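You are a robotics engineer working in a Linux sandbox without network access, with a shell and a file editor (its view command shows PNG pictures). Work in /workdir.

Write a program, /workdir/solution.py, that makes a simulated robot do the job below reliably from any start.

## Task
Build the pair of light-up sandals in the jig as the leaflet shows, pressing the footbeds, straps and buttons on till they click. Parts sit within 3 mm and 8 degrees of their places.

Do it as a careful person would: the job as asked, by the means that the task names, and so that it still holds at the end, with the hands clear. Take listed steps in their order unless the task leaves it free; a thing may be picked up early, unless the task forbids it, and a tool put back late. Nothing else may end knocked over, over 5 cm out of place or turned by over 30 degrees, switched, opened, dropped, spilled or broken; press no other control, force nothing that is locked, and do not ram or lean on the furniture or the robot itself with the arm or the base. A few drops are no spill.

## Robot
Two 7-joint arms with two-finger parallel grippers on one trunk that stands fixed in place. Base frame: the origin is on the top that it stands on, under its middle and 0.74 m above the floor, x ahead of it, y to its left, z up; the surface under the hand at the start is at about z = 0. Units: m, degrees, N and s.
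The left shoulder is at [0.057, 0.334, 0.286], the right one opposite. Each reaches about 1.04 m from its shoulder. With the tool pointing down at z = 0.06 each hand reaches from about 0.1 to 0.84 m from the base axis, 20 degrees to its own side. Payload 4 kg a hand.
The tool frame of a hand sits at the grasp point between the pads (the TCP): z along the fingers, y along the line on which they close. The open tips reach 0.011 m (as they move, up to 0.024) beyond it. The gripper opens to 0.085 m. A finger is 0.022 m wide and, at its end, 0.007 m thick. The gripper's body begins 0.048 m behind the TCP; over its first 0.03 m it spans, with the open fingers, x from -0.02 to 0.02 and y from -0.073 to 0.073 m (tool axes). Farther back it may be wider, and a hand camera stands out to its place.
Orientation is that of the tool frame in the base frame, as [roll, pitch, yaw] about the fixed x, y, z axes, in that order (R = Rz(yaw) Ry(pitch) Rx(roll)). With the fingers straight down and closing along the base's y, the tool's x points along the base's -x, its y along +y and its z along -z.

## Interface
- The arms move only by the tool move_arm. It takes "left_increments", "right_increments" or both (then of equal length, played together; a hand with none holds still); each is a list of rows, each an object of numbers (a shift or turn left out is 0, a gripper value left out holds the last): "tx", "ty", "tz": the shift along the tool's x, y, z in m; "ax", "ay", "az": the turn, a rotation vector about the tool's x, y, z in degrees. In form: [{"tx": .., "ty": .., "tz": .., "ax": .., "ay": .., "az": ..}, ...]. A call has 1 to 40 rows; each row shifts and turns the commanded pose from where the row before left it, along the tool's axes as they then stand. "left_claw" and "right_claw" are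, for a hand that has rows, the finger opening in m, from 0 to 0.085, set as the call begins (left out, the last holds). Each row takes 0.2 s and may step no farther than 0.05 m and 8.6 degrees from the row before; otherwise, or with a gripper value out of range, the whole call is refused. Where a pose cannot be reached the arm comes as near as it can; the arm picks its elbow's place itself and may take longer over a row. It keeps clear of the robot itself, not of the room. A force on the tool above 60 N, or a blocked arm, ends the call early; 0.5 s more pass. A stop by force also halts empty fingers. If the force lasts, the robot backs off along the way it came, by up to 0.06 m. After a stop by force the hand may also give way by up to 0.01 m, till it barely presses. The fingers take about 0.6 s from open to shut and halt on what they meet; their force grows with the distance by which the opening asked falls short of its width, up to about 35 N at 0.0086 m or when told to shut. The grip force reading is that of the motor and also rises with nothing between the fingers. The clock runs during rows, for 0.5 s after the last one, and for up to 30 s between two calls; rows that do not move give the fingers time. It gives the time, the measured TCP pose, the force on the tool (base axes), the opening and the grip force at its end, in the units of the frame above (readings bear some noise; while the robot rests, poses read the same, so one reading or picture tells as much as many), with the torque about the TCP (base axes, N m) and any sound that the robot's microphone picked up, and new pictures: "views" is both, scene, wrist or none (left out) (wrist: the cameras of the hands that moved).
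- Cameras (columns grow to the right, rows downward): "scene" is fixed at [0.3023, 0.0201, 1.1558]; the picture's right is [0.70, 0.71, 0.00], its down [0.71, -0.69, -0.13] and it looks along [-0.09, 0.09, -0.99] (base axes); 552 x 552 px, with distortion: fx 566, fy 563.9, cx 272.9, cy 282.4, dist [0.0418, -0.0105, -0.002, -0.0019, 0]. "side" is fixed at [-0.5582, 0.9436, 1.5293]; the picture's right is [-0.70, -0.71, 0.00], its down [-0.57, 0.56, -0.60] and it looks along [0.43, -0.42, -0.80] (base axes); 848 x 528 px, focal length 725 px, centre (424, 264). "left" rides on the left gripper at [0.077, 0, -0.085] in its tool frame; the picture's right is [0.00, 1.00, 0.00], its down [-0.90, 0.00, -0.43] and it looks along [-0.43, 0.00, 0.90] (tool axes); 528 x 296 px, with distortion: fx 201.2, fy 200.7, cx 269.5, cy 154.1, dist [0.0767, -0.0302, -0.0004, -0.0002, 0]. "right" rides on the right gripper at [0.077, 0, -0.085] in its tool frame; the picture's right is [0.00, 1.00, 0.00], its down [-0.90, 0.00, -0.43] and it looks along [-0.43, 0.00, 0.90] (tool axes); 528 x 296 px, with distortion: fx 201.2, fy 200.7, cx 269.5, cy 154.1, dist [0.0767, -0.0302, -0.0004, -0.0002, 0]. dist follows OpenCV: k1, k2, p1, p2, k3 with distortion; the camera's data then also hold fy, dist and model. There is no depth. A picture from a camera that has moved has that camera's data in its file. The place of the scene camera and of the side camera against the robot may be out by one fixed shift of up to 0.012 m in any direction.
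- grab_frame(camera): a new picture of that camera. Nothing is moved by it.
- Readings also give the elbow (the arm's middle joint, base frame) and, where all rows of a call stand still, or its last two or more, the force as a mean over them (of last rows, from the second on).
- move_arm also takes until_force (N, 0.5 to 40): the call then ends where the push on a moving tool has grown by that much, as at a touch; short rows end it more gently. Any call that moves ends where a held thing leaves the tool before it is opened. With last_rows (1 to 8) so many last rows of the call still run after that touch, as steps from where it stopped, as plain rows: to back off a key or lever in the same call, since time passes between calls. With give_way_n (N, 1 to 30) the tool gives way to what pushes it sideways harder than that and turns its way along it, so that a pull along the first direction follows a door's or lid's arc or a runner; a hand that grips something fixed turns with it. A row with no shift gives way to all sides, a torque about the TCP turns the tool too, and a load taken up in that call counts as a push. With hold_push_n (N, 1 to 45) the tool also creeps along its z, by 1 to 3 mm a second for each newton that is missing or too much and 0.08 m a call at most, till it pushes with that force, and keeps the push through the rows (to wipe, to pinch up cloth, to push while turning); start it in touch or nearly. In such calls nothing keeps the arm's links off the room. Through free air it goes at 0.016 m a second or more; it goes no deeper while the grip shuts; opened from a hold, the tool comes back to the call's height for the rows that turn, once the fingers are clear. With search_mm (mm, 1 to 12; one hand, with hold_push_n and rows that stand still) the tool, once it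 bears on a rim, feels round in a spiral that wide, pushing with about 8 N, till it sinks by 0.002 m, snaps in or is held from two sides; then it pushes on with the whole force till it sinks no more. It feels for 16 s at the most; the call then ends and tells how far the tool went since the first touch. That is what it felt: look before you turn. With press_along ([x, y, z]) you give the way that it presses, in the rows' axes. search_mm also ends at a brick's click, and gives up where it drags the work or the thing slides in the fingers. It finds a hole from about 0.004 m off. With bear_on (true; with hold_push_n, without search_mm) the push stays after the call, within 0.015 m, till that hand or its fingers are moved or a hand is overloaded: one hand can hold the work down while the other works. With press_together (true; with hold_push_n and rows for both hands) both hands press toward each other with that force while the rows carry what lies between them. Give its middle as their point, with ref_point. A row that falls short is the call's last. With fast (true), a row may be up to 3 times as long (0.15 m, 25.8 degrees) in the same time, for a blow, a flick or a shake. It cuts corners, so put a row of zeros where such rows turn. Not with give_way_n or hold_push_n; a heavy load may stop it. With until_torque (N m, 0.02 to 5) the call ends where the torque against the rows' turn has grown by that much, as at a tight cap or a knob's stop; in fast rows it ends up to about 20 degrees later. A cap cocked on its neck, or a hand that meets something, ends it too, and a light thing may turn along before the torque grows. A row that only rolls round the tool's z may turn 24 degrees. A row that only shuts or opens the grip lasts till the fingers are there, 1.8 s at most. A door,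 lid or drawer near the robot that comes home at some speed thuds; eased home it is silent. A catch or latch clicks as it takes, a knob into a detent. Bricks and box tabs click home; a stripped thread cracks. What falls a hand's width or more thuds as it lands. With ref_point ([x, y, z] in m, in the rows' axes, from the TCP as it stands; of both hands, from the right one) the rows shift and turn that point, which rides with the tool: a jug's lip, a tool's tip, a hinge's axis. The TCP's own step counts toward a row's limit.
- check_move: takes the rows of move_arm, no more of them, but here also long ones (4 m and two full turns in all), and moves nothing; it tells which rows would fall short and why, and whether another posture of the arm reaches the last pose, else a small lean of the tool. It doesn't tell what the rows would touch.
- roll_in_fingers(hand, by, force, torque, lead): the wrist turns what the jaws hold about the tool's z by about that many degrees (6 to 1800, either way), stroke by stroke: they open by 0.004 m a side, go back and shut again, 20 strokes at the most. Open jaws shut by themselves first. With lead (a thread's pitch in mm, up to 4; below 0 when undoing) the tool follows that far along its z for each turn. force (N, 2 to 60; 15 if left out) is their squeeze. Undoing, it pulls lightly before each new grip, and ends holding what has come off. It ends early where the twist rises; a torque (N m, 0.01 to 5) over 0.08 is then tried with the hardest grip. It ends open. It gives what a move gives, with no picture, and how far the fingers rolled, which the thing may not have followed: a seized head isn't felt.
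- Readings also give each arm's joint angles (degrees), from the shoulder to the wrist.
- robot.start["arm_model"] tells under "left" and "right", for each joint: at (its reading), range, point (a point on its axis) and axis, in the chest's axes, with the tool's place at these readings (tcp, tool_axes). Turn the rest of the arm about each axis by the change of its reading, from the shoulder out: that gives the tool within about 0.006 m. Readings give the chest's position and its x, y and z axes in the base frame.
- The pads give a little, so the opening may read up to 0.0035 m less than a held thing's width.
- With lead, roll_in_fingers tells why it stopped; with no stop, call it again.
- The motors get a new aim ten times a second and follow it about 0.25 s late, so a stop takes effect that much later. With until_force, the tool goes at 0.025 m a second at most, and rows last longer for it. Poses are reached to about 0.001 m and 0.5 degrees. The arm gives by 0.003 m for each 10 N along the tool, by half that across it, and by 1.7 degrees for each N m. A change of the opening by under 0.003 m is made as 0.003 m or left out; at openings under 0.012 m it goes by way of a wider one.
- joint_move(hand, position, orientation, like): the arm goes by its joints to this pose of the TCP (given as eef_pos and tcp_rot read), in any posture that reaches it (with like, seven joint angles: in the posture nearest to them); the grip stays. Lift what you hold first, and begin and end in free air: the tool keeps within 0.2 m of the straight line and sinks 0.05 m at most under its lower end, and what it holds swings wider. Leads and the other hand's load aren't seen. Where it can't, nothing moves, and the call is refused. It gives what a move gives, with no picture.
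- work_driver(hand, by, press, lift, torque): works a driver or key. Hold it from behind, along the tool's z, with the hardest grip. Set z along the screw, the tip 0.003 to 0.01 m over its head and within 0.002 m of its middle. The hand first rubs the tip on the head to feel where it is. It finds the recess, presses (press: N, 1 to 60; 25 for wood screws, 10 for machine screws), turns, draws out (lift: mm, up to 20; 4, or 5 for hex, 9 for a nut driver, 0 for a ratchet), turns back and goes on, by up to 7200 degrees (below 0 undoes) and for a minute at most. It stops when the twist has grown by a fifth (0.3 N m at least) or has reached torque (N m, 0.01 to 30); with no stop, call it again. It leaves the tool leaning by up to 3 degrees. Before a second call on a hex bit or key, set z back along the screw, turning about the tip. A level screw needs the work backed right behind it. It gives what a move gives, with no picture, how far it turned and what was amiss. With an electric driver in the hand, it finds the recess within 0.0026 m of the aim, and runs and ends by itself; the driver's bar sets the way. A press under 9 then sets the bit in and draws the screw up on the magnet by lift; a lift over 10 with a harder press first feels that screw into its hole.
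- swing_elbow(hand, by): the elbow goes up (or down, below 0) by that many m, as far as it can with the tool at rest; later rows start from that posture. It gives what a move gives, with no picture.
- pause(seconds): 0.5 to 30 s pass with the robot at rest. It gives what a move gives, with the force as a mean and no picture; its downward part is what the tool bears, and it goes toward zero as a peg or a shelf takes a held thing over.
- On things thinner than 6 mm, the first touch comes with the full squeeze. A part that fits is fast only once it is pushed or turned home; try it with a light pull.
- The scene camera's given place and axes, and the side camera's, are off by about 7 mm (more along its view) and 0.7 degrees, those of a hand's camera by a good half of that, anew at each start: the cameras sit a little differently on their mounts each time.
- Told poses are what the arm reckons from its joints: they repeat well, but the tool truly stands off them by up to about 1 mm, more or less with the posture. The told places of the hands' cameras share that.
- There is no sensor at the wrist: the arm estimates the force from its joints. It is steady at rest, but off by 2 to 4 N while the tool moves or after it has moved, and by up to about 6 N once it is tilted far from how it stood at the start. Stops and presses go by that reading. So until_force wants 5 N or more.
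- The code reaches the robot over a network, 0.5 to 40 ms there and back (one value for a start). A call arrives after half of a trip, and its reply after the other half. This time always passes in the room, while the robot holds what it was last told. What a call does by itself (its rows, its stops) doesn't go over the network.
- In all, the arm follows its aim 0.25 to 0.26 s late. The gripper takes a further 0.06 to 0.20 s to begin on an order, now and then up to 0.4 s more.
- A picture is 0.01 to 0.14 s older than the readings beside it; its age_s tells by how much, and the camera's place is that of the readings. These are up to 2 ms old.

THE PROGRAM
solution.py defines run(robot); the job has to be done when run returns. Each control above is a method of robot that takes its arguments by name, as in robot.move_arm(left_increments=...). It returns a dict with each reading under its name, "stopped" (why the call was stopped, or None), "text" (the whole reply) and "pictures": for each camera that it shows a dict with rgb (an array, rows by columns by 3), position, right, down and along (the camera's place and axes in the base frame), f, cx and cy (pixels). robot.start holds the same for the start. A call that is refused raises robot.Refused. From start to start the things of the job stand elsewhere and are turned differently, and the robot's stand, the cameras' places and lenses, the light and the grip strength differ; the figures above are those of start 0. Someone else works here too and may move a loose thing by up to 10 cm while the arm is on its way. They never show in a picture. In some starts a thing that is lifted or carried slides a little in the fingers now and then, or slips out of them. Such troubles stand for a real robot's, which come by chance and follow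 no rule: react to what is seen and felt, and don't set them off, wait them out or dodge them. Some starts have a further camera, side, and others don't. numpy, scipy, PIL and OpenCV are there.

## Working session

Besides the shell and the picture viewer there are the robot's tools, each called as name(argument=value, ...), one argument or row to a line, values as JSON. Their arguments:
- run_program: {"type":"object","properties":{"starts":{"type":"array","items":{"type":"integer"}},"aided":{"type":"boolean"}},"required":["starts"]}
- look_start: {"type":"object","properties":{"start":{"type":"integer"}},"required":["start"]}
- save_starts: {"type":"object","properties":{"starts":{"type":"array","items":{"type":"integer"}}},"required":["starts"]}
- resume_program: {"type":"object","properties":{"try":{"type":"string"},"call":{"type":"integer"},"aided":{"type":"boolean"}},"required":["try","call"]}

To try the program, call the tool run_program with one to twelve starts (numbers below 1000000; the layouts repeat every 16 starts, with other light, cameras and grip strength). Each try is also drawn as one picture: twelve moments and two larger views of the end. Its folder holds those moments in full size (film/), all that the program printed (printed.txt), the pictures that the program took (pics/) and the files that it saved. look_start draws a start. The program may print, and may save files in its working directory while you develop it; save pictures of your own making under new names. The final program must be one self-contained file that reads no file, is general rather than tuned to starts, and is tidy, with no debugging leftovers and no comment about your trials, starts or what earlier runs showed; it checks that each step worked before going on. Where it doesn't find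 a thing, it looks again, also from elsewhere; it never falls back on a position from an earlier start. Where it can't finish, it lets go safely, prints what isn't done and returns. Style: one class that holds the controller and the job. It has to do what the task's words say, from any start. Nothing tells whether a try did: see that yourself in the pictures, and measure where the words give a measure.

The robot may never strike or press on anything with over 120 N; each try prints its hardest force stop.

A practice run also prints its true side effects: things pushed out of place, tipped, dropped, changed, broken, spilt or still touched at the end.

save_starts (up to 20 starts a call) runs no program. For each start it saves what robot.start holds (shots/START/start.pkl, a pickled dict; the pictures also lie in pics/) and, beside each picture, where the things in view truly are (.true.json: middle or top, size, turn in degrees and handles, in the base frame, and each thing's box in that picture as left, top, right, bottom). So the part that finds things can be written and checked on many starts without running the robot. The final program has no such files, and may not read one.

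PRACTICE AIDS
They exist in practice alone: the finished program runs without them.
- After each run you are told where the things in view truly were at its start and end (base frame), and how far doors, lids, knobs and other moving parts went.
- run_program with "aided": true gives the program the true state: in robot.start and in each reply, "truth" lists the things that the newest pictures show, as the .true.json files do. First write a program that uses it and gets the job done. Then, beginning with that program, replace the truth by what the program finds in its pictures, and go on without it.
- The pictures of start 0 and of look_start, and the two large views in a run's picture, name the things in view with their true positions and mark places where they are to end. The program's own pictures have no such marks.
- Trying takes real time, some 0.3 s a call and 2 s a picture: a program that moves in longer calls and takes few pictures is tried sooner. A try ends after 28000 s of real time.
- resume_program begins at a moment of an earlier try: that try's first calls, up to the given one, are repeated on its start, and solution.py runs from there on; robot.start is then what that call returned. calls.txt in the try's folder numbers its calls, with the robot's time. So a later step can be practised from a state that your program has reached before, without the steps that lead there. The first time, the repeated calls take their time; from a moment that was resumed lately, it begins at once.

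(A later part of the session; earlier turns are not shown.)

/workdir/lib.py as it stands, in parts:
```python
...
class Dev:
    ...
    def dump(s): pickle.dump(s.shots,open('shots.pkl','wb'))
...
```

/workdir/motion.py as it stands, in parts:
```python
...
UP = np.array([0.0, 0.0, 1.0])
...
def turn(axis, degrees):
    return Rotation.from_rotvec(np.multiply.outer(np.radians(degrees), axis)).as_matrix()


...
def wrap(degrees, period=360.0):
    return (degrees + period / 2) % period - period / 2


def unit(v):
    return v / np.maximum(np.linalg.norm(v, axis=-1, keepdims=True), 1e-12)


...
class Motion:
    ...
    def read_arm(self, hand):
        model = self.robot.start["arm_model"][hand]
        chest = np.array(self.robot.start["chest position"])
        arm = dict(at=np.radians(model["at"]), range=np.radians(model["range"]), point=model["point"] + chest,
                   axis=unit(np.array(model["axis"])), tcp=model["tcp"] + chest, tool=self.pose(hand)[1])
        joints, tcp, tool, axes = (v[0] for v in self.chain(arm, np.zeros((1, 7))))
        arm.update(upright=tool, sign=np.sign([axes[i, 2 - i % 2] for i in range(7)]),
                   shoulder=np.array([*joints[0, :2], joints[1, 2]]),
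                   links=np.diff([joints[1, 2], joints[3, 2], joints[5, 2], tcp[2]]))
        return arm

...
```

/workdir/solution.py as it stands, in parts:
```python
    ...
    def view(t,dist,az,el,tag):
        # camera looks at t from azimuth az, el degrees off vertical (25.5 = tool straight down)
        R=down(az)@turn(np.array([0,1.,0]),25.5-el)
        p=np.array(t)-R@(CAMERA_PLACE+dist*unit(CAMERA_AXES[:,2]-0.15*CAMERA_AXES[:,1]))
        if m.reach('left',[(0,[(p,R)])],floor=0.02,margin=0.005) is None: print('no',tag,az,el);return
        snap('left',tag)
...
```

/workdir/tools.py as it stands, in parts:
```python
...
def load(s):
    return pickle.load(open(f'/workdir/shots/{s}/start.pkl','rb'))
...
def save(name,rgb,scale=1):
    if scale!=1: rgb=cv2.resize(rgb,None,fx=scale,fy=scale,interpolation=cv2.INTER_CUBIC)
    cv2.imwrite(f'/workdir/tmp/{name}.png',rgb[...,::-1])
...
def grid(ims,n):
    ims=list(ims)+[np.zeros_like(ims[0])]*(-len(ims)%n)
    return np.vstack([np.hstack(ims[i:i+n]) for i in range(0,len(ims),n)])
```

View /workdir/tmp/a.png

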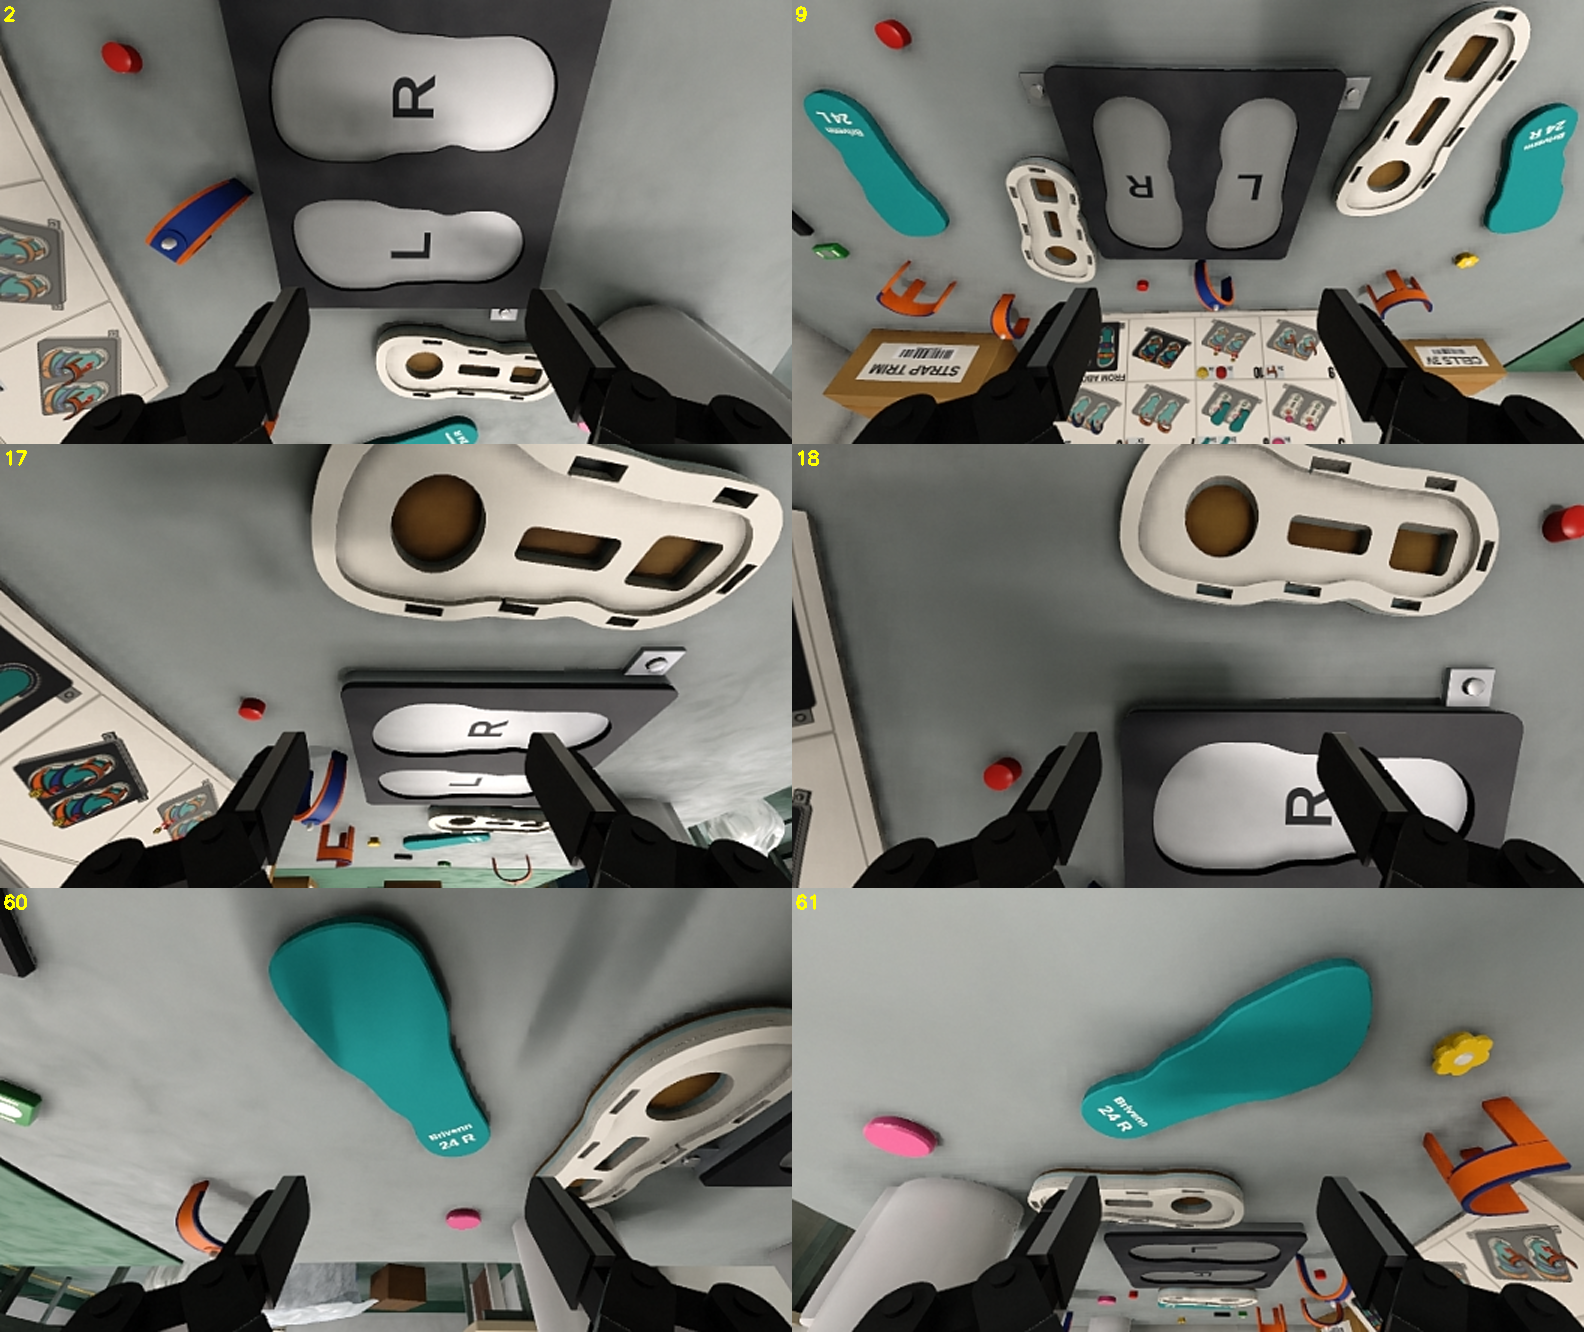

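View /workdir/tmp/b.png

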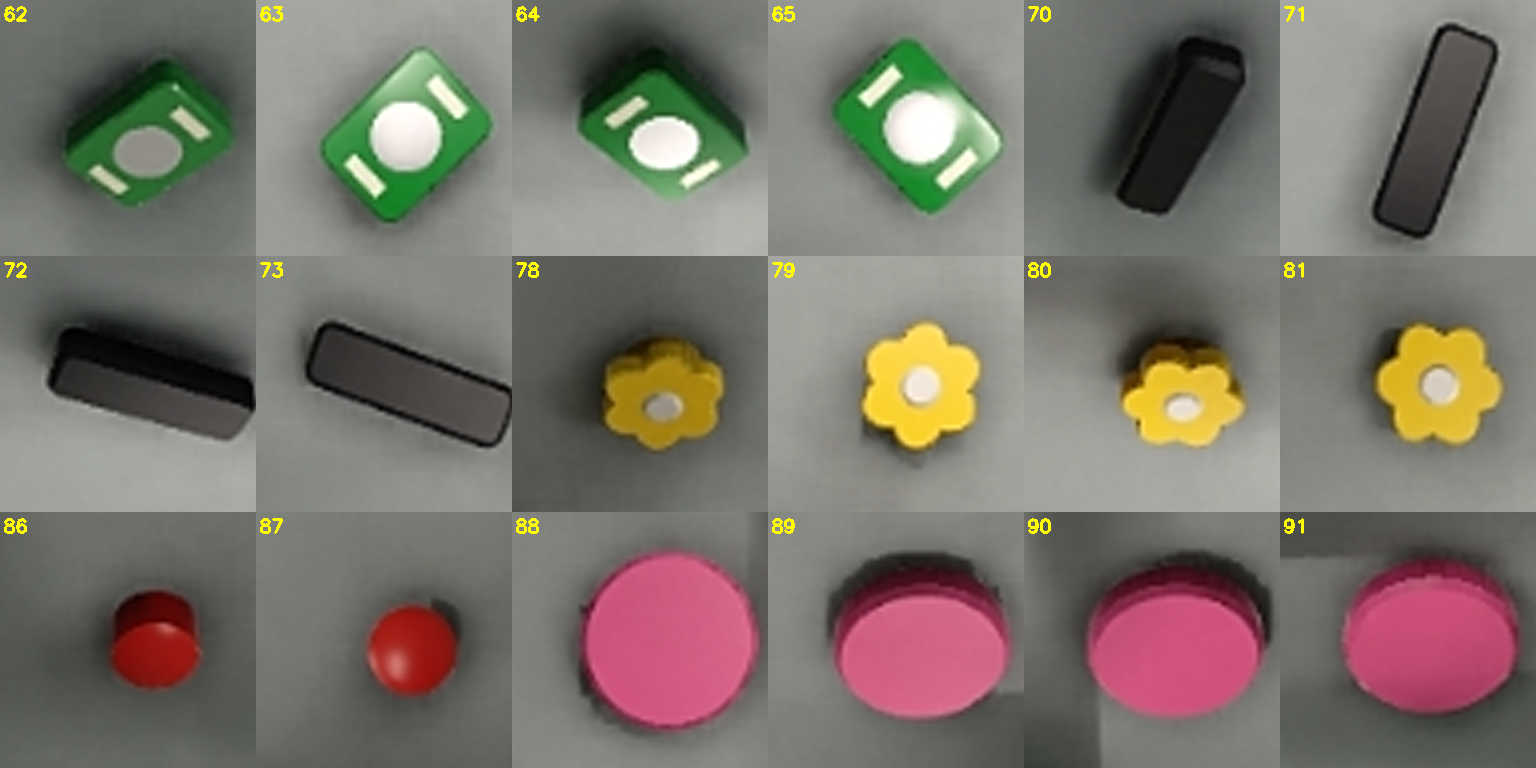

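```bash
cd /workdir; cat > vision.py <<'E'
from motion import *

# hue and half its range in degrees, least saturation
PAINTS = {"red": (0, 9, 0.55), "orange": (19, 13, 0.6), "brown": (34, 12, 0.4), "yellow": (50, 10, 0.5),
          "green": (125, 22, 0.38), "teal": (178, 16, 0.45), "blue": (232, 26, 0.3), "pink": (337, 15, 0.3)}
LABELS = ["none", "dark", "light", "hidden", *PAINTS]


def frame(place=(0, 0, 0), rot=None, yaw=0.0):
    pose = np.eye(4)
    pose[:3, :3], pose[:3, 3] = turn(UP, yaw) if rot is None else rot, place
    return pose


def nudge(delta):
    return frame(delta[:3], Rotation.from_rotvec(delta[3:]).as_matrix())


def carry(pose, points):
    return points @ pose[:3, :3].T + pose[:3, 3]


def heading(pose):
    return math.degrees(math.atan2(pose[1, 0], pose[0, 0]))


def circle(radius, count=24):
    angle = np.arange(count) * 2 * np.pi / count
    return np.c_[np.cos(angle), np.sin(angle)] * np.reshape(radius, (-1, 1))


def oblong(width, length, corner=0.0):
    """Counter-clockwise outline of a rectangle with round corners."""
    angle = np.radians(np.add.outer([0, 90, 180, 270], [0, 30, 60, 90] if corner else [45]).ravel())
    signs = np.repeat([[1, 1], [-1, 1], [-1, -1], [1, -1]], len(angle) // 4, axis=0)
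    return signs * (np.array([width, length]) / 2 - corner) + corner * np.c_[np.cos(angle), np.sin(angle)]


def level(outline, z):
    return np.c_[outline, np.full(len(outline), z)]


def skin(rings, labels):
    """Faces between successive counter-clockwise rings; labels is broadcast over (ring, corner)."""
    rings = np.array(rings)
    turned = np.roll(rings, -1, axis=1)
    quads = np.stack([rings[:-1], turned[:-1], turned[1:], rings[1:]], 2)
    codes = np.vectorize(LABELS.index)(np.broadcast_to(labels, quads.shape[:2]))
    return quads.reshape(-1, 4, 3), codes.ravel()


def prism(outline, low, high, label, bevel=0.0, top=None, spine=None):
    """Upright prism; its ends are fanned out from the spine, by default from the middle."""
    spine = np.tile(outline.mean(0), (len(outline), 1)) if spine is None else spine
    rings = [level(spine, low), level(outline, low), level(outline, high - bevel)]
    rings += [level(grown(outline, -bevel), high)] if bevel else []
    labels = [[label]] * (len(rings) - 1) + [[top or label]]
    return skin(rings + [level(spine, high)], labels)


def grown(outline, by):
    sides = unit(np.roll(outline, -1, 0) - outline)
    along = unit(sides + np.roll(sides, 1, 0))
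    return outline + by * np.c_[along[:, 1], -along[:, 0]] / (along * sides).sum(1, keepdims=True)


def shape(solids=(), rims=(), twins=None):
    """A part's model, from millimetres: coloured solids, and rims that have the darker side on their left."""
    quads = np.concatenate([s[0] for s in solids] + [np.zeros((0, 4, 3))]) / 1000
    labels = np.concatenate([s[1] for s in solids] + [np.zeros(0, int)])
    if twins is None:
        keys = [tuple(corner) for corner in np.round(quads.reshape(-1, 3) * 1e6).astype(int)]
        ends = [keys[i - i % 4 + (i + 1) % 4] for i in range(len(keys))]
        owner = {pair: i // 4 for i, pair in enumerate(zip(keys, ends))}
        twins = np.array([owner.get(pair, i // 4) for i, pair in enumerate(zip(ends, keys))], int).reshape(-1, 4)
    lines = [np.stack([rim, np.roll(rim, -1, 0)], 1) for rim in rims]
    return dict(quads=quads, labels=labels, twins=twins, rims=np.concatenate(lines + [np.zeros((0, 2, 3))]) / 1000)


class Vision:
    @staticmethod
    def pixels(view, points):
        """Picture coordinates of points given in the camera's frame."""
        x, y = np.moveaxis(points[..., :2] / np.maximum(points[..., 2:], 1e-3), -1, 0)
        k1, k2, p1, p2, _ = view["dist"]
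        r2 = x * x + y * y
        gain = 1 + k1 * np.minimum(r2, 2.5) + k2 * np.minimum(r2, 2.5) ** 2
        u = x * gain + 2 * p1 * x * y + p2 * (r2 + 2 * x * x)
        v = y * gain + p1 * (r2 + 2 * y * y) + 2 * p2 * x * y
        return np.stack([u, v], -1) * view["focal"] + view["centre"]

    def camera(self, view):
        return view["told"] @ self.mount[view["name"]]

    def as_view(self, name, picture):
        axes = np.array([picture[key] for key in ("right", "down", "along")], float).T
        rgb = picture["rgb"].astype(np.float32)
        flat = rgb[:int(len(rgb) * 0.6):3, ::3].reshape(-1, 3)
        grey = flat[(np.ptp(flat, axis=1) < 0.25 * flat.max(1)) & (flat.min(1) > 50) & (flat.max(1) < 235)]
        cast = np.median(grey / grey.mean(1, keepdims=True), axis=0) if len(grey) > 500 else np.ones(3)
        return dict(name=name, rgb=(rgb / cast).astype(np.float32),
                    told=frame(picture["position"], Rotation.from_matrix(axes).as_matrix()),
                    focal=np.array([picture["f"], picture.get("fy", picture["f"])]),
                    centre=np.array([picture["cx"], picture["cy"]]), dist=picture.get("dist", np.zeros(5)))

    @staticmethod
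    def likeness(rgb, paint):
        """From 0 to 1: how well each colour fits the paint."""
        hue, span, least = PAINTS[paint]
        hsv = cv2.cvtColor(rgb.reshape(-1, 1, 3), cv2.COLOR_RGB2HSV).reshape(rgb.shape)
        saturation = np.ptp(rgb, axis=-1) / (hsv[..., 2] + 15)
        return (np.clip(0.5 + (span - abs(wrap(hsv[..., 0] - hue))) / 6, 0, 1)
                * np.clip(0.5 + (saturation - least) / 0.25, 0, 1))

    @staticmethod
    def facing(quads):
        normal = np.cross(quads[:, 2] - quads[:, 0], quads[:, 3] - quads[:, 1])
        return (normal * quads.mean(1)).sum(1) < -1e-14

    @staticmethod
    def first_hit(quads, labels, rays):
        """Label and depth of the nearest face along each ray; all in the camera's frame, rays at unit depth."""
        corners = np.concatenate([quads[:, [0, 1, 2]], quads[:, [0, 2, 3]]])
        solid = abs(np.linalg.det(corners)) > 1e-13
        if not solid.any():
            return np.zeros(len(rays), int), np.full(len(rays), np.inf)
        inverse = np.linalg.inv(corners[solid]).astype(np.float32)
        a, b, c = (rays.astype(np.float32) @ inverse[:, :, k].T for k in range(3))
        nearness = (a + b + c) * ((a >= 0) & (b >= 0) & (c >= 0))
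        nearest, most = nearness.argmax(1), nearness.max(1)
        return np.where(most > 0, np.tile(labels, 2)[solid][nearest], 0), 1 / np.maximum(most, 1e-6)

    def outline(self, view, model, pose, others=()):
        """Points on the edges that the model shows in this view: its own coordinates, direction and the labels
        on their left and right."""
        to_camera = np.linalg.inv(self.camera(view))
        quads, labels = carry(to_camera @ pose, model["quads"]), model["labels"]
        front = self.facing(quads)
        drawn = front[:, None] & (~front[model["twins"]] | (labels[model["twins"]] < labels[:, None]))
        drawn &= (labels != LABELS.index("hidden"))[:, None]
        lines = np.stack([model["quads"], np.roll(model["quads"], -1, 1)], 2)[drawn]
        lines, solid_count = np.concatenate([lines, model["rims"]]), len(lines)
        ends = carry(to_camera @ pose, lines)
        spans = np.linalg.norm(np.diff(self.pixels(view, ends), axis=1)[:, 0], axis=1) * (ends[..., 2].min(1) > 0.02)
        marks = np.r_[0, np.cumsum(np.minimum(spans, 400))]
        stations = np.arange(0.7, marks[-1], max(1.5, marks[-1] / 450))
        which = np.searchsorted(marks, stations) - 1
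        share = ((stations - marks[which]) / np.diff(marks)[which])[:, None]
        source = np.c_[np.r_[np.flatnonzero(drawn), -1 - np.arange(len(model["rims"]))][which], share]
        points = lines[which, 0] * (1 - share) + lines[which, 1] * share
        along = unit(lines[which, 1] - lines[which, 0])
        seen, ahead = (carry(to_camera @ pose, p) for p in (points, points + 1e-4 * along))
        rays = seen / seen[:, 2:]
        across = np.cross(unit(ahead / ahead[:, 2:] - rays), UP) / view["focal"][0]
        quads, labels = [quads[front]], [labels[front]]
        for other, other_pose in others:
            faces = carry(to_camera @ other_pose, other["quads"])
            quads.append(faces[self.facing(faces)])
            labels.append(np.full(len(quads[-1]), LABELS.index("hidden")))
        probes = np.concatenate([rays + k * across for k in (0.03, -0.03, 1.6, -1.6)])
        hit, depth = (v.reshape(4, -1) for v in self.first_hit(np.concatenate(quads), np.concatenate(labels), probes))
        is_rim = which >= solid_count
        covered = depth < seen[:, 2] - 0.0007
        keep = ~covered[:2].any(0) & ~(covered & (hit == LABELS.index("hidden"))).any(0)
        hit[hit == LABELS.index("hidden")] = 0
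        keep &= np.where(is_rim, ~covered.any(0), (hit[0] != hit[1]) & (hit[0] == hit[2]) & (hit[1] == hit[3]))
        sides = np.where(is_rim, [[LABELS.index("dark")], [0]], hit[:2]).T
        return points[keep], along[keep], sides[keep], source[keep]

    def match(self, view, model, pose, radius, others=()):
        """Find the model's edges in the picture, at most radius pixels from where this pose puts them."""
        points, along, sides, source = self.outline(view, model, pose, others)
        to_camera = np.linalg.inv(self.camera(view)) @ pose
        at = self.pixels(view, carry(to_camera, points))
        tangent = unit(self.pixels(view, carry(to_camera, points + 1e-4 * along)) - at)
        normal = np.c_[-tangent[:, 1], tangent[:, 0]]
        inside = ((at > 3) & (at < np.array(view["rgb"].shape[1::-1]) - 4)).all(1)
        points, sides, at, tangent, normal, source = (v[inside] for v in (points, sides, at, tangent, normal, source))
        if not len(points):
            return dict(view=view, points=points, at=at, normal=normal, source=source, expected=0)
        steps = np.arange(-radius - 2, radius + 2.1, 0.5)
        spots = (at[:, None] + steps[:, None] * normal[:, None]).astype(np.float32)
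        profile = sum(cv2.remap(view["rgb"], spots + np.float32(k * tangent[:, None]), None, cv2.INTER_CUBIC,
                                borderMode=cv2.BORDER_REPLICATE) for k in (-0.7, 0, 0.7)).clip(0) / 3
        grey = profile.mean(2)
        shade, slope = np.log(grey + 12), grey[:, 2:] - grey[:, :-2]
        strength = np.zeros_like(grey[:, 4:-4])
        sharpness = abs(slope)
        chroma = np.linalg.norm((profile - grey[..., None])[:, 2:] - (profile - grey[..., None])[:, :-2], axis=2)
        for code in set(sides.ravel()) - {0}:
            for side, sign in ((0, 1), (1, -1)):
                rows = sides[:, side] == code
                if not rows.any():
                    continue
                if LABELS[code] in PAINTS:
                    fit = self.likeness(profile[rows], LABELS[code])
                    step = np.clip(sign * (fit[:, 1:-7] - fit[:, 7:-1]), 0, 1)
                    strength[rows] = np.maximum(strength[rows], step * chroma[rows, 3:-3] / 25)
                    sharpness[rows] = chroma[rows]
                else:
                    rows &= sides.max(1) <= LABELS.index("light")
                    rise = shade[rows, 5:-3] - shade[rows, 3:-5]
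                    strength[rows] = rise * sign * (5 if LABELS[code] == "dark" else -5)
        peaks = np.where(sharpness[:, 3:-3] >= np.maximum(sharpness[:, 2:-4], sharpness[:, 4:-2]), strength, 0)
        best = (np.sqrt(peaks.clip(0)) * np.exp(-0.5 * (steps[4:-4] / radius) ** 2)).argmax(1)
        rows = np.arange(len(best))
        before, peak, after = (sharpness[rows, best + k] for k in (2, 3, 4))
        offset = steps[best + 4] + 0.25 * (after - before) / np.maximum(2 * peak - before - after, 1e-6)
        found = peaks[rows, best] > 0.25
        return dict(view=view, points=points[found], at=(at + offset[:, None] * normal)[found], normal=normal[found],
                    source=source[found], expected=len(points))

    def misses(self, match, pose, camera=None):
        camera = self.camera(match["view"]) if camera is None else camera
        at = self.pixels(match["view"], carry(np.linalg.inv(camera) @ pose, match["points"]))
        return ((at - match["at"]) * match["normal"]).sum(1)
E
cat > fitshape.py <<'E'
from vision import *
import pickle, tools
np.set_printoptions(precision=2,suppress=True,linewidth=200)
class V(Vision):
    def __init__(s): s.mount={k:np.eye(4) for k in ('left','right','scene','side')}
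def pts(model,src):
    i=src[:,0].astype(int);t=src[:,1:]
    L=np.stack([model['quads'],np.roll(model['quads'],-1,1)],2).reshape(-1,2,3)
    L=np.concatenate([L,model['rims'][::-1]])[i]
    return L[:,0]*(1-t)+L[:,1]*t
def bundle(v,items,radii=(6,4,2,2),mount=True,pervw=0.0003,hand='left',verbose=True):
    """items: dict(build=f(params)->(solids,rims), x=params, sig=prior sigmas, pose=[x,y,yaw], views=[..])"""
    views=list({id(w):w for it in items for w in it['views']}.values())
    for w in views: w.setdefault('told0',w['told'].copy())
    for radius in radii:
        rows=[];cols=0;blocks=[]
        nm=6; cols=nm
        vi={id(w):nm+3*k for k,w in enumerate(views)}; cols+=3*len(views)
        prior=[(np.arange(6),np.zeros(6),np.array([.01]*3+[.02]*3) if mount else np.full(6,1e-8))]
        for w in views: prior.append((vi[id(w)]+np.arange(3),w['told'][:3,3]-w['told0'][:3,3],np.full(3,pervw+1e-9)))
        J=[];r=[];st=[]
        for it in items:
            it.setdefault('x0',np.array(it['x'],float)); it['x']=np.array(it['x'],float)
            m=shape(*it['build'](it['x'])); P=frame([*it['pose'][:2],it.get('z',0)],yaw=it['pose'][2]); it['col']=cols; n=len(it['x'])
            ms=[shape(*it['build'](it['x']+0.01*np.eye(n)[k]),twins=m['twins']) for k in range(n)]
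            prior.append((cols+np.arange(3),np.zeros(3),np.array([.01,.01,.1]))); prior.append((cols+3+np.arange(n),it['x']-it['x0'],np.broadcast_to(it['sig'],n)+1e-6))
            ex=0;rr=[]
            for w in it['views']:
                M=v.match(w,m,P,radius,it.get('others',lambda w:())(w)); ex+=M['expected']
                if not len(M['points']): continue
                C=v.camera(w); r0=v.misses(M,P); blk=[]
                for k in range(6): blk.append((k,(v.misses(M,P,C@nudge(np.eye(6)[k]*1e-5))-r0)/1e-5))
                for k in range(3): blk.append((vi[id(w)]+k,(v.misses(M,P,frame(np.eye(3)[k]*1e-5)@C)-r0)/1e-5))
                for k,d in enumerate((frame([1e-5,0,0])@P,frame([0,1e-5,0])@P,P@frame(yaw=np.degrees(1e-5)))): blk.append((cols+k,(v.misses(M,d)-r0)/1e-5))
                for k in range(n): blk.append((cols+3+k,(v.misses(dict(M,points=pts(ms[k],M['source'])),P)-r0)/0.01))
                J.append(blk);r.append(r0);rr.append(r0)
            rr=np.concatenate(rr); st.append(f"{it['name']} {len(rr)}/{ex} med {np.median(abs(rr)):.2f}")
            cols+=3+n
        A=np.zeros((sum(map(len,r)),cols));o=0
        for blk,r0 in zip(J,r):
            for c,d in blk: A[o:o+len(r0),c]=d
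            o+=len(r0)
        r=np.concatenate(r); dx=np.zeros(cols)
        for _ in range(8):
            e=r+A@dx; w_=1/(1+(e/(0.2*radius))**2)/1.0
            H=A.T@(A*w_[:,None]);g=A.T@(w_*r)
            for idx,cur,sg in prior: H[idx,idx]+=1/sg**2; g[idx]+=cur/sg**2
            dx=-np.linalg.solve(H,g)
        v.mount[hand]=v.mount[hand]@nudge(dx[:6])
        for w in views: w['told'][:3,3]+=dx[vi[id(w)]:vi[id(w)]+3]
        for it in items:
            c=it['col']; it['pose']=np.array(it['pose'],float)+dx[c:c+3]*[1,1,180/np.pi]; it['x']=it['x']+dx[c+3:c+3+len(it['x'])]
    if verbose:
        print(' | '.join(st)); M=v.mount[hand]; print('mount',M[:3,3]*1e3,Rotation.from_matrix(M[:3,:3]).as_rotvec(degrees=True),'view shift rms',np.std([w['told'][:3,3]-w['told0'][:3,3] for w in views],0)*1e3)
        for it in items: print(it['name'],np.array(it['pose'])*[1e3,1e3,1],it['x'])
def overlay(v,w,items,centre,half,scale,radius=2):
    c=v.pixels(w,carry(np.linalg.inv(v.camera(w)),np.array(centre,float))); half=np.broadcast_to(half,2)
    M=np.array([[scale,0,(half[0]-c[0])*scale],[0,scale,(half[1]-c[1])*scale]])
    im=cv2.warpAffine(w['rgb'],M,(int(2*half[0]*scale),int(2*half[1]*scale)),flags=cv2.INTER_CUBIC).clip(0,255).astype(np.uint8)
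    for m,P in items:
        p=v.outline(w,m,P)[0]; at=v.pixels(w,carry(np.linalg.inv(v.camera(w))@P,p))
        for a in at@M[:,:2].T+M[:,2]: cv2.circle(im,tuple(np.round(a*16).astype(int).tolist()),14,(0,255,0),-1,cv2.LINE_AA,4)
    return im
def placed(it): return shape(*it['build'](it['x'])),frame([*it['pose'][:2],it.get('z',0)],yaw=it['pose'][2])
def flower(R,r):
    a=np.radians(wrap(np.arange(48)*7.5,60)); c=R-r
    return circle(c*np.cos(a)+np.sqrt(np.maximum(r*r-(c*np.sin(a))**2,0)),48)
E
cat > s1.py <<'E'
from fitshape import *
S=pickle.load(open('runs/005_start0/shots.pkl','rb')); v=V()
W=[v.as_view('left',s) for s in S]; by=lambda t:[w for w,s in zip(W,S) if s['tag']==t]
items=[dict(name='light',build=lambda x:([prism(oblong(x[0],x[1],x[3]),0,x[2],'green',x[4]),prism(circle(x[5]),x[2],x[2]+x[6],'light')],[]),x=[20,27,8.6,2,0.5,5.5,0.2],sig=[1,1,.3,1,.3,1,.2],pose=[.244,.709,-136],views=by('light')),
dict(name='shank',build=lambda x:([prism(oblong(x[0],x[1],x[3]),0,x[2],'dark',x[4])],[]),x=[12,38,8.7,2,0.5],sig=[1,1,.3,1,.3],pose=[.336,.633,-110],views=by('shank')),
dict(name='cushion',build=lambda x:([prism(circle(x[0],32),0,x[1],'pink',x[2])],[]),x=[17,8.7,.5],sig=[1,.3,.3],pose=[.098,-.084,0],views=by('cushion')),
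dict(name='round',build=lambda x:([prism(circle(x[0],24),0,x[1],'red',x[2])],[]),x=[8,10.5,.5],sig=[1,.3,.3],pose=[.449,.099,0],views=by('round')),
dict(name='flower',build=lambda x:([prism(flower(x[0],x[1]),0,x[2],'yellow'),prism(circle(x[3]),x[2],x[2]+x[4],'light')],[]),x=[11,4,9.5,3,.5],sig=[1,1,1,1,.3],pose=[.387,.501,-124],views=by('flower')),
]
bundle(v,items,(8,6,4,3,2,2),pervw=0.0002)
pickle.dump((v.mount,),open('tmp/mount0.pkl','wb'))
ims=[overlay(v,w,[placed(it)],[*it['pose'][:2],.005],26,5) for it in items for w in it['views'][:2]]
tools.save('a',tools.grid(ims,5))
E
time python3 s1.py
```

```text
light 695/915 med 0.12 | shank 554/563 med 0.23 | cushion 433/433 med 0.19 | round 76/76 med 0.28 | flower 563/668 med 0.11
mount [-5.96 -2.27 -7.87] [-0.93  0.37 -0.54] view shift rms [0.11 0.11 0.06]
light [ 244.77  707.77 -136.08] [20.74 28.25  8.36  3.35  0.55  6.56  0.19]
shank [ 336.29  632.28 -109.63] [12.28 39.25  8.32  2.54  0.88]
cushion [ 97.58 -83.29   2.31] [17.51  8.38  0.82]
round [447.72  98.92   1.66] [ 7.99 10.3   0.7 ]
flower [ 386.35  500.17 -124.02] [11.53  4.7   9.53  3.65  0.47]
real	0m2.688s
user	0m2.954s
sys	0m0.447s
```

View /workdir/tmp/a.png

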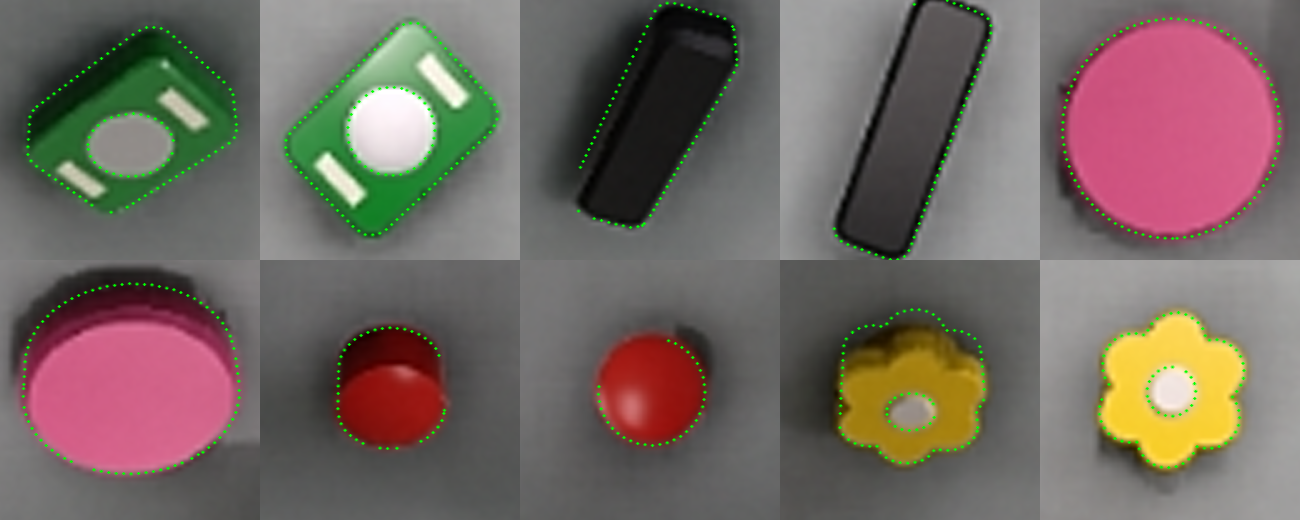

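```bash
cd /workdir; cat >> fitshape.py <<'E'
def rect(v,w,P,z,hx,hy,res):
    xs=np.arange(-hx,hx,res)+res/2;ys=np.arange(hy,-hy,-res)-res/2
    X=np.stack([*np.meshgrid(xs,ys),np.full((len(ys),len(xs)),z)],-1)/1000
    uv=v.pixels(w,carry(np.linalg.inv(v.camera(w))@P,X)).astype(np.float32)
    return cv2.remap(w['rgb'],uv,None,cv2.INTER_CUBIC).clip(0,255)
def ruled(im,hx,hy,res,step=10):
    im=im.copy()
    for k in np.arange(-200,201,step):
        c=int(round((k+hx)/res)); r=int(round((hy-k)/res)); col=np.array([255,0,0]) if k==0 else np.array([0,0,255])
        if 0<=c<im.shape[1]: im[::4,c]=col
        if 0<=r<im.shape[0]: im[r,::4]=col
    return im.astype(np.uint8)
E
cat > s2.py <<'E'
exec(open('s1.py').read().split('bundle(')[0])
items[0]['sig'][:3]=[.02,.02,.1];items[1]['sig'][:3]=[.05,.05,.1];items[2]['sig'][:2]=[.02,.1]
items[4].update(build=lambda x:([prism(flower(x[0],x[1]),x[5],x[2],'yellow'),prism(circle(7.5),0,x[5],'yellow'),prism(circle(x[3]),x[2],x[2]+x[4],'light')],[]),x=[11,4.5,9.5,3.5,.5,5],sig=[.02,1,1,1,.3,2])
bundle(v,items,(8,6,4,3,2,2),pervw=0.0002)
pickle.dump((v.mount,),open('tmp/mount0.pkl','wb'))
P=frame([.287,-.029,0],yaw=-99)
ims=[ruled(rect(v,W[i],P,18,45,95,0.2),45,95,0.2) for i in (15,21,24)]
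ims.append(ruled(rect(v,W[58],frame([.268,.486,0],yaw=-61),10,45,95,0.2),45,95,0.2))
tools.save('a',np.hstack(ims))
E
time python3 s2.py
```

```text
light 694/914 med 0.14 | shank 549/559 med 0.24 | cushion 436/436 med 0.16 | round 73/73 med 0.21 | flower 616/639 med 0.14
mount [-5.46 -3.36 -2.81] [-1.12  0.26 -0.6 ] view shift rms [0.1  0.11 0.06]
light [ 244.77  707.8  -136.05] [20.   27.    8.53  3.01  0.55  6.35  0.13]
shank [ 336.27  632.3  -109.57] [11.98 38.    8.64  2.65  1.01]
cushion [ 97.65 -83.34   2.46] [16.99  8.64  1.01]
round [447.84  98.92   1.89] [ 7.75 10.33  0.67]
flower [ 386.38  500.21 -123.85] [11.01  4.73  9.55  3.54  0.42  5.06]
real	0m3.123s
user	0m3.452s
sys	0m0.619s
```

View /workdir/tmp/a.png

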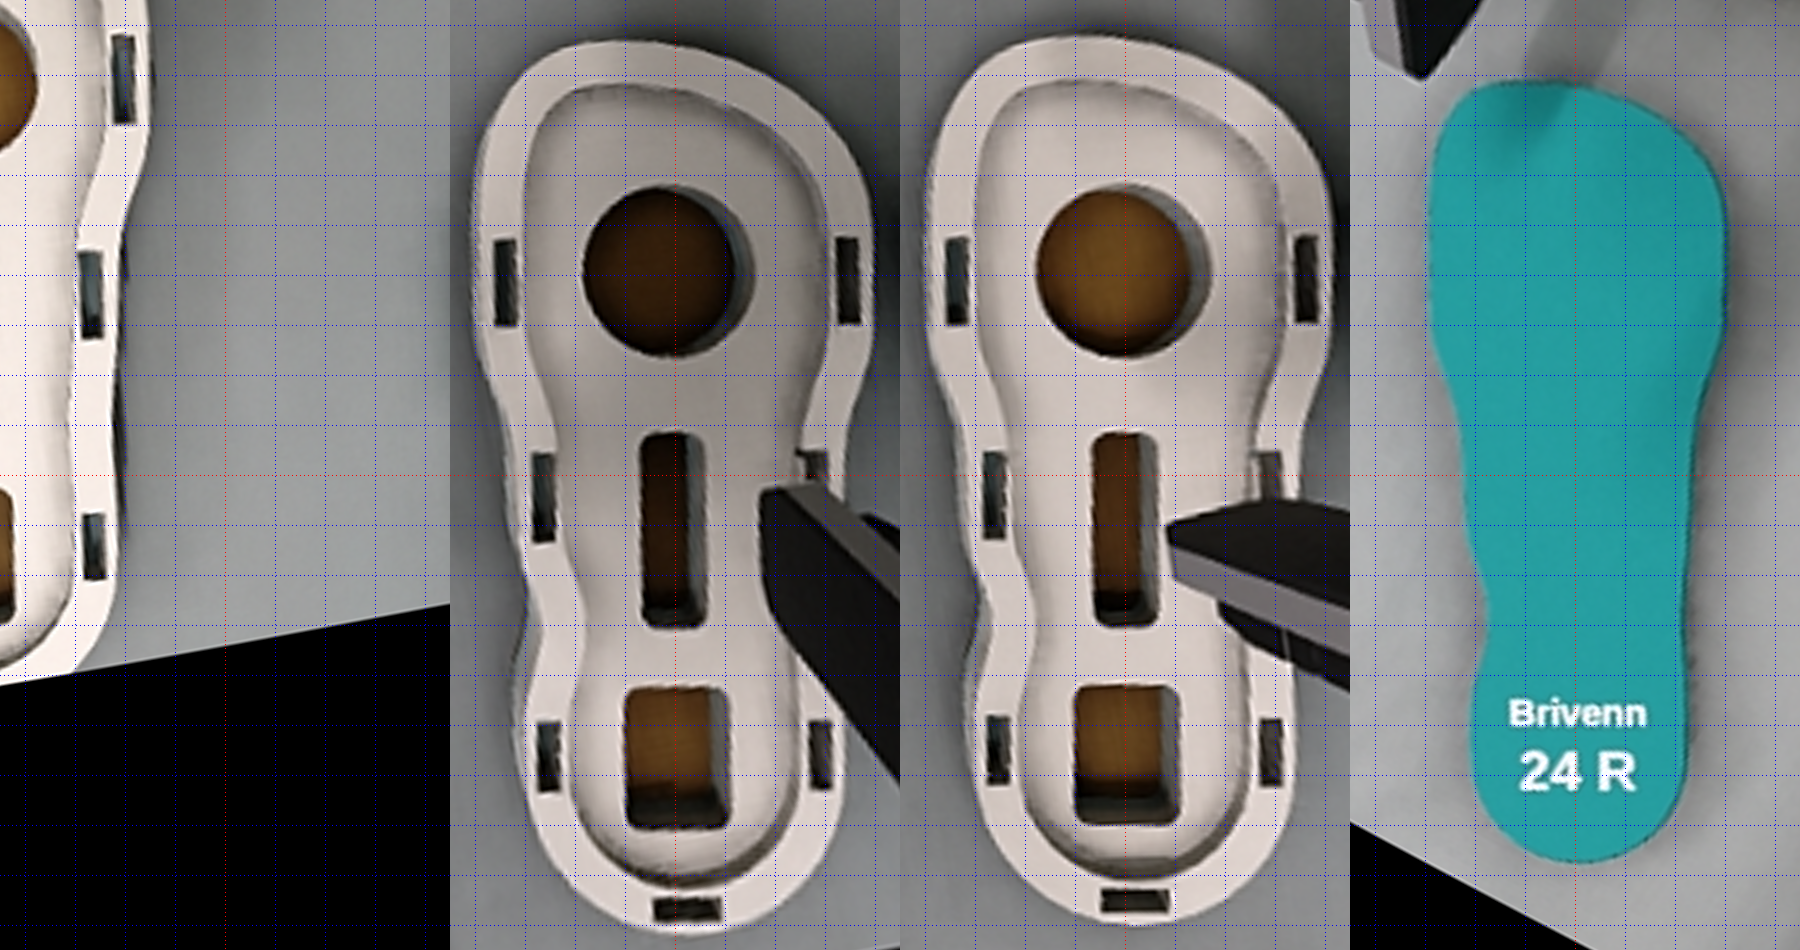

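```bash
cd /workdir; cat >> fitshape.py <<'E'
from scipy.interpolate import CubicSpline
def smooth(knots,n=3):
    k=np.vstack([knots,knots[:1]]); return CubicSpline(np.arange(len(k)),k,bc_type='periodic')(np.arange(len(knots)*n)/n)
def resample(poly,n):
    k=np.vstack([poly,poly[:1]]); s=np.r_[0,np.cumsum(np.linalg.norm(np.diff(k,axis=0),axis=1))]; t=np.arange(n)*s[-1]/n
    return np.c_[np.interp(t,s,k[:,0]),np.interp(t,s,k[:,1])]
def normals(k): return grown(k,1)-k
def spine(o): return np.c_[np.zeros(len(o)),np.clip(o[:,1],-55,50)]
def mirror(o): return o[::-1]*[-1,1]
E
cat > s3.py <<'E'
exec(open('s2.py').read().split('bundle(')[0])
v.mount=pickle.load(open('tmp/mount0.pkl','rb'))[0]
px=np.array([(1590,863),(1650,840),(1685,780),(1687,700),(1683,630),(1690,500),(1700,410),(1722,320),(1727,220),(1700,150),(1630,100),(1540,80),(1470,90),(1435,150),(1427,260),(1440,350),(1462,430),(1470,520),(1488,610),(1475,690),(1475,780),(1510,840)],float)
B0=resample(smooth(np.c_[(px[:,0]-1575)*.2,(475-px[:,1])*.2]),40); N0=normals(B0)
O0=resample(smooth(grown(B0,9.3)),40); NO=normals(O0)
def bed(x):
    o=smooth(B0+N0*x[2:,None],2); return [prism(o,0,x[0],'teal',x[1],spine=spine(o))],[]
def out(x):
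    zt,zf,cx,cy,cr,sy,sw,sl,ly,lw,ll,tx,ty,ix,iy,hx,hy,by_,w,l1,l2,sx,lx,bx,tc,ic,hc=x[:27]
    r=[level(circle(cr,32)+[cx,cy],zf),level(oblong(sw,sl,3)+[sx,sy],zf),level(oblong(lw,ll,3)+[lx,ly],zf),level(oblong(l2,w)+[bx,by_],zt)]
    for s in (1,-1): r+=[level(oblong(w,l1)+[s*tx+tc,ty],zt),level(oblong(w,l1)+[s*ix+ic,iy],zt),level(oblong(w,l2)+[s*hx+hc,hy],zt)]
    r.append(level(smooth(O0+NO*x[27:,None],2)[::-1],zt))
    return [],r
def jig(x):
    zt,zf,dx,dy,wx,wy=x[:6]; o=smooth(O0+NO*x[6:,None],2); R=o+[dx,dy]; L=mirror(R)
    return [],[level(R[::-1],zt),level(L[::-1],zt),level(oblong(wx,wy,8),zt)]
fingers=shape([prism(oblong(24,16)+[0,s*49],-60,12,'hidden') for s in (1,-1)]+[prism(oblong(40,50)+[0,s*65],-70,-20,'hidden') for s in (1,-1)])
for w,s in zip(W,S): w['tool']=frame(*s['tool'])
oth=lambda w:[(fingers,w['tool'])]
big=[dict(name='bed',build=bed,x=np.r_[9.8,.5,np.zeros(40)],sig=np.r_[.2,.3,np.full(40,1.5)],pose=[.268,.486,-61],views=by('bedR'),others=oth),
dict(name='out',build=out,x=np.r_[18,13,0,40,18,-12,14,40,-56,22,29,34.2,39,27.5,-4.5,27.3,-55.5,-85,5,18,14,0,0,0,0,0,0,np.zeros(40)],sig=np.r_[.3,2,np.full(25,1.),np.full(40,1.)],pose=[.287,-.029,-98.5],views=W[17:26],others=oth),
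dict(name='jig',build=jig,x=np.r_[16,10,52,0,226,216,np.ones(40)],sig=np.r_[5,1,5,5,5,5,np.full(40,1.5)],pose=[.275,.175,-90],views=W[:14],others=oth)]
if __name__=='__main__':
  bundle(v,big[2:],(10,8,6,4,3),mount=False,pervw=0)
  bundle(v,big[:2],(6,4,3),mount=False,pervw=0)
  bundle(v,items+big,(3,3,2,2,2),pervw=0.0002)
  pickle.dump((v.mount,[(it['pose'],it['x']) for it in big]),open('tmp/mount1.pkl','wb'))
  tools.save('a',np.vstack([overlay(v,W[0],[placed(big[2])],[.275,.175,.01],(150,110),2.6),overlay(v,W[23],[placed(big[1])],[.287,-.029,.01],(150,110),2.6)]))
E
time python3 s3.py | tail -12
```

```text
Traceback (most recent call last):
  File "/workdir/s3.py", line 1, in <module>
    exec(open('s2.py').read().split('bundle(')[0])
    ~~~~^^^^^^^^^^^^^^^^^^^^^^^^^^^^^^^^^^^^^^^^^^
  File "<string>", line 1
    exec(open('s1.py').read().split('
                                    ^
SyntaxError: unterminated string literal (detected at line 1)

real	0m0.048s
user	0m0.047s
sys	0m0.004s
```

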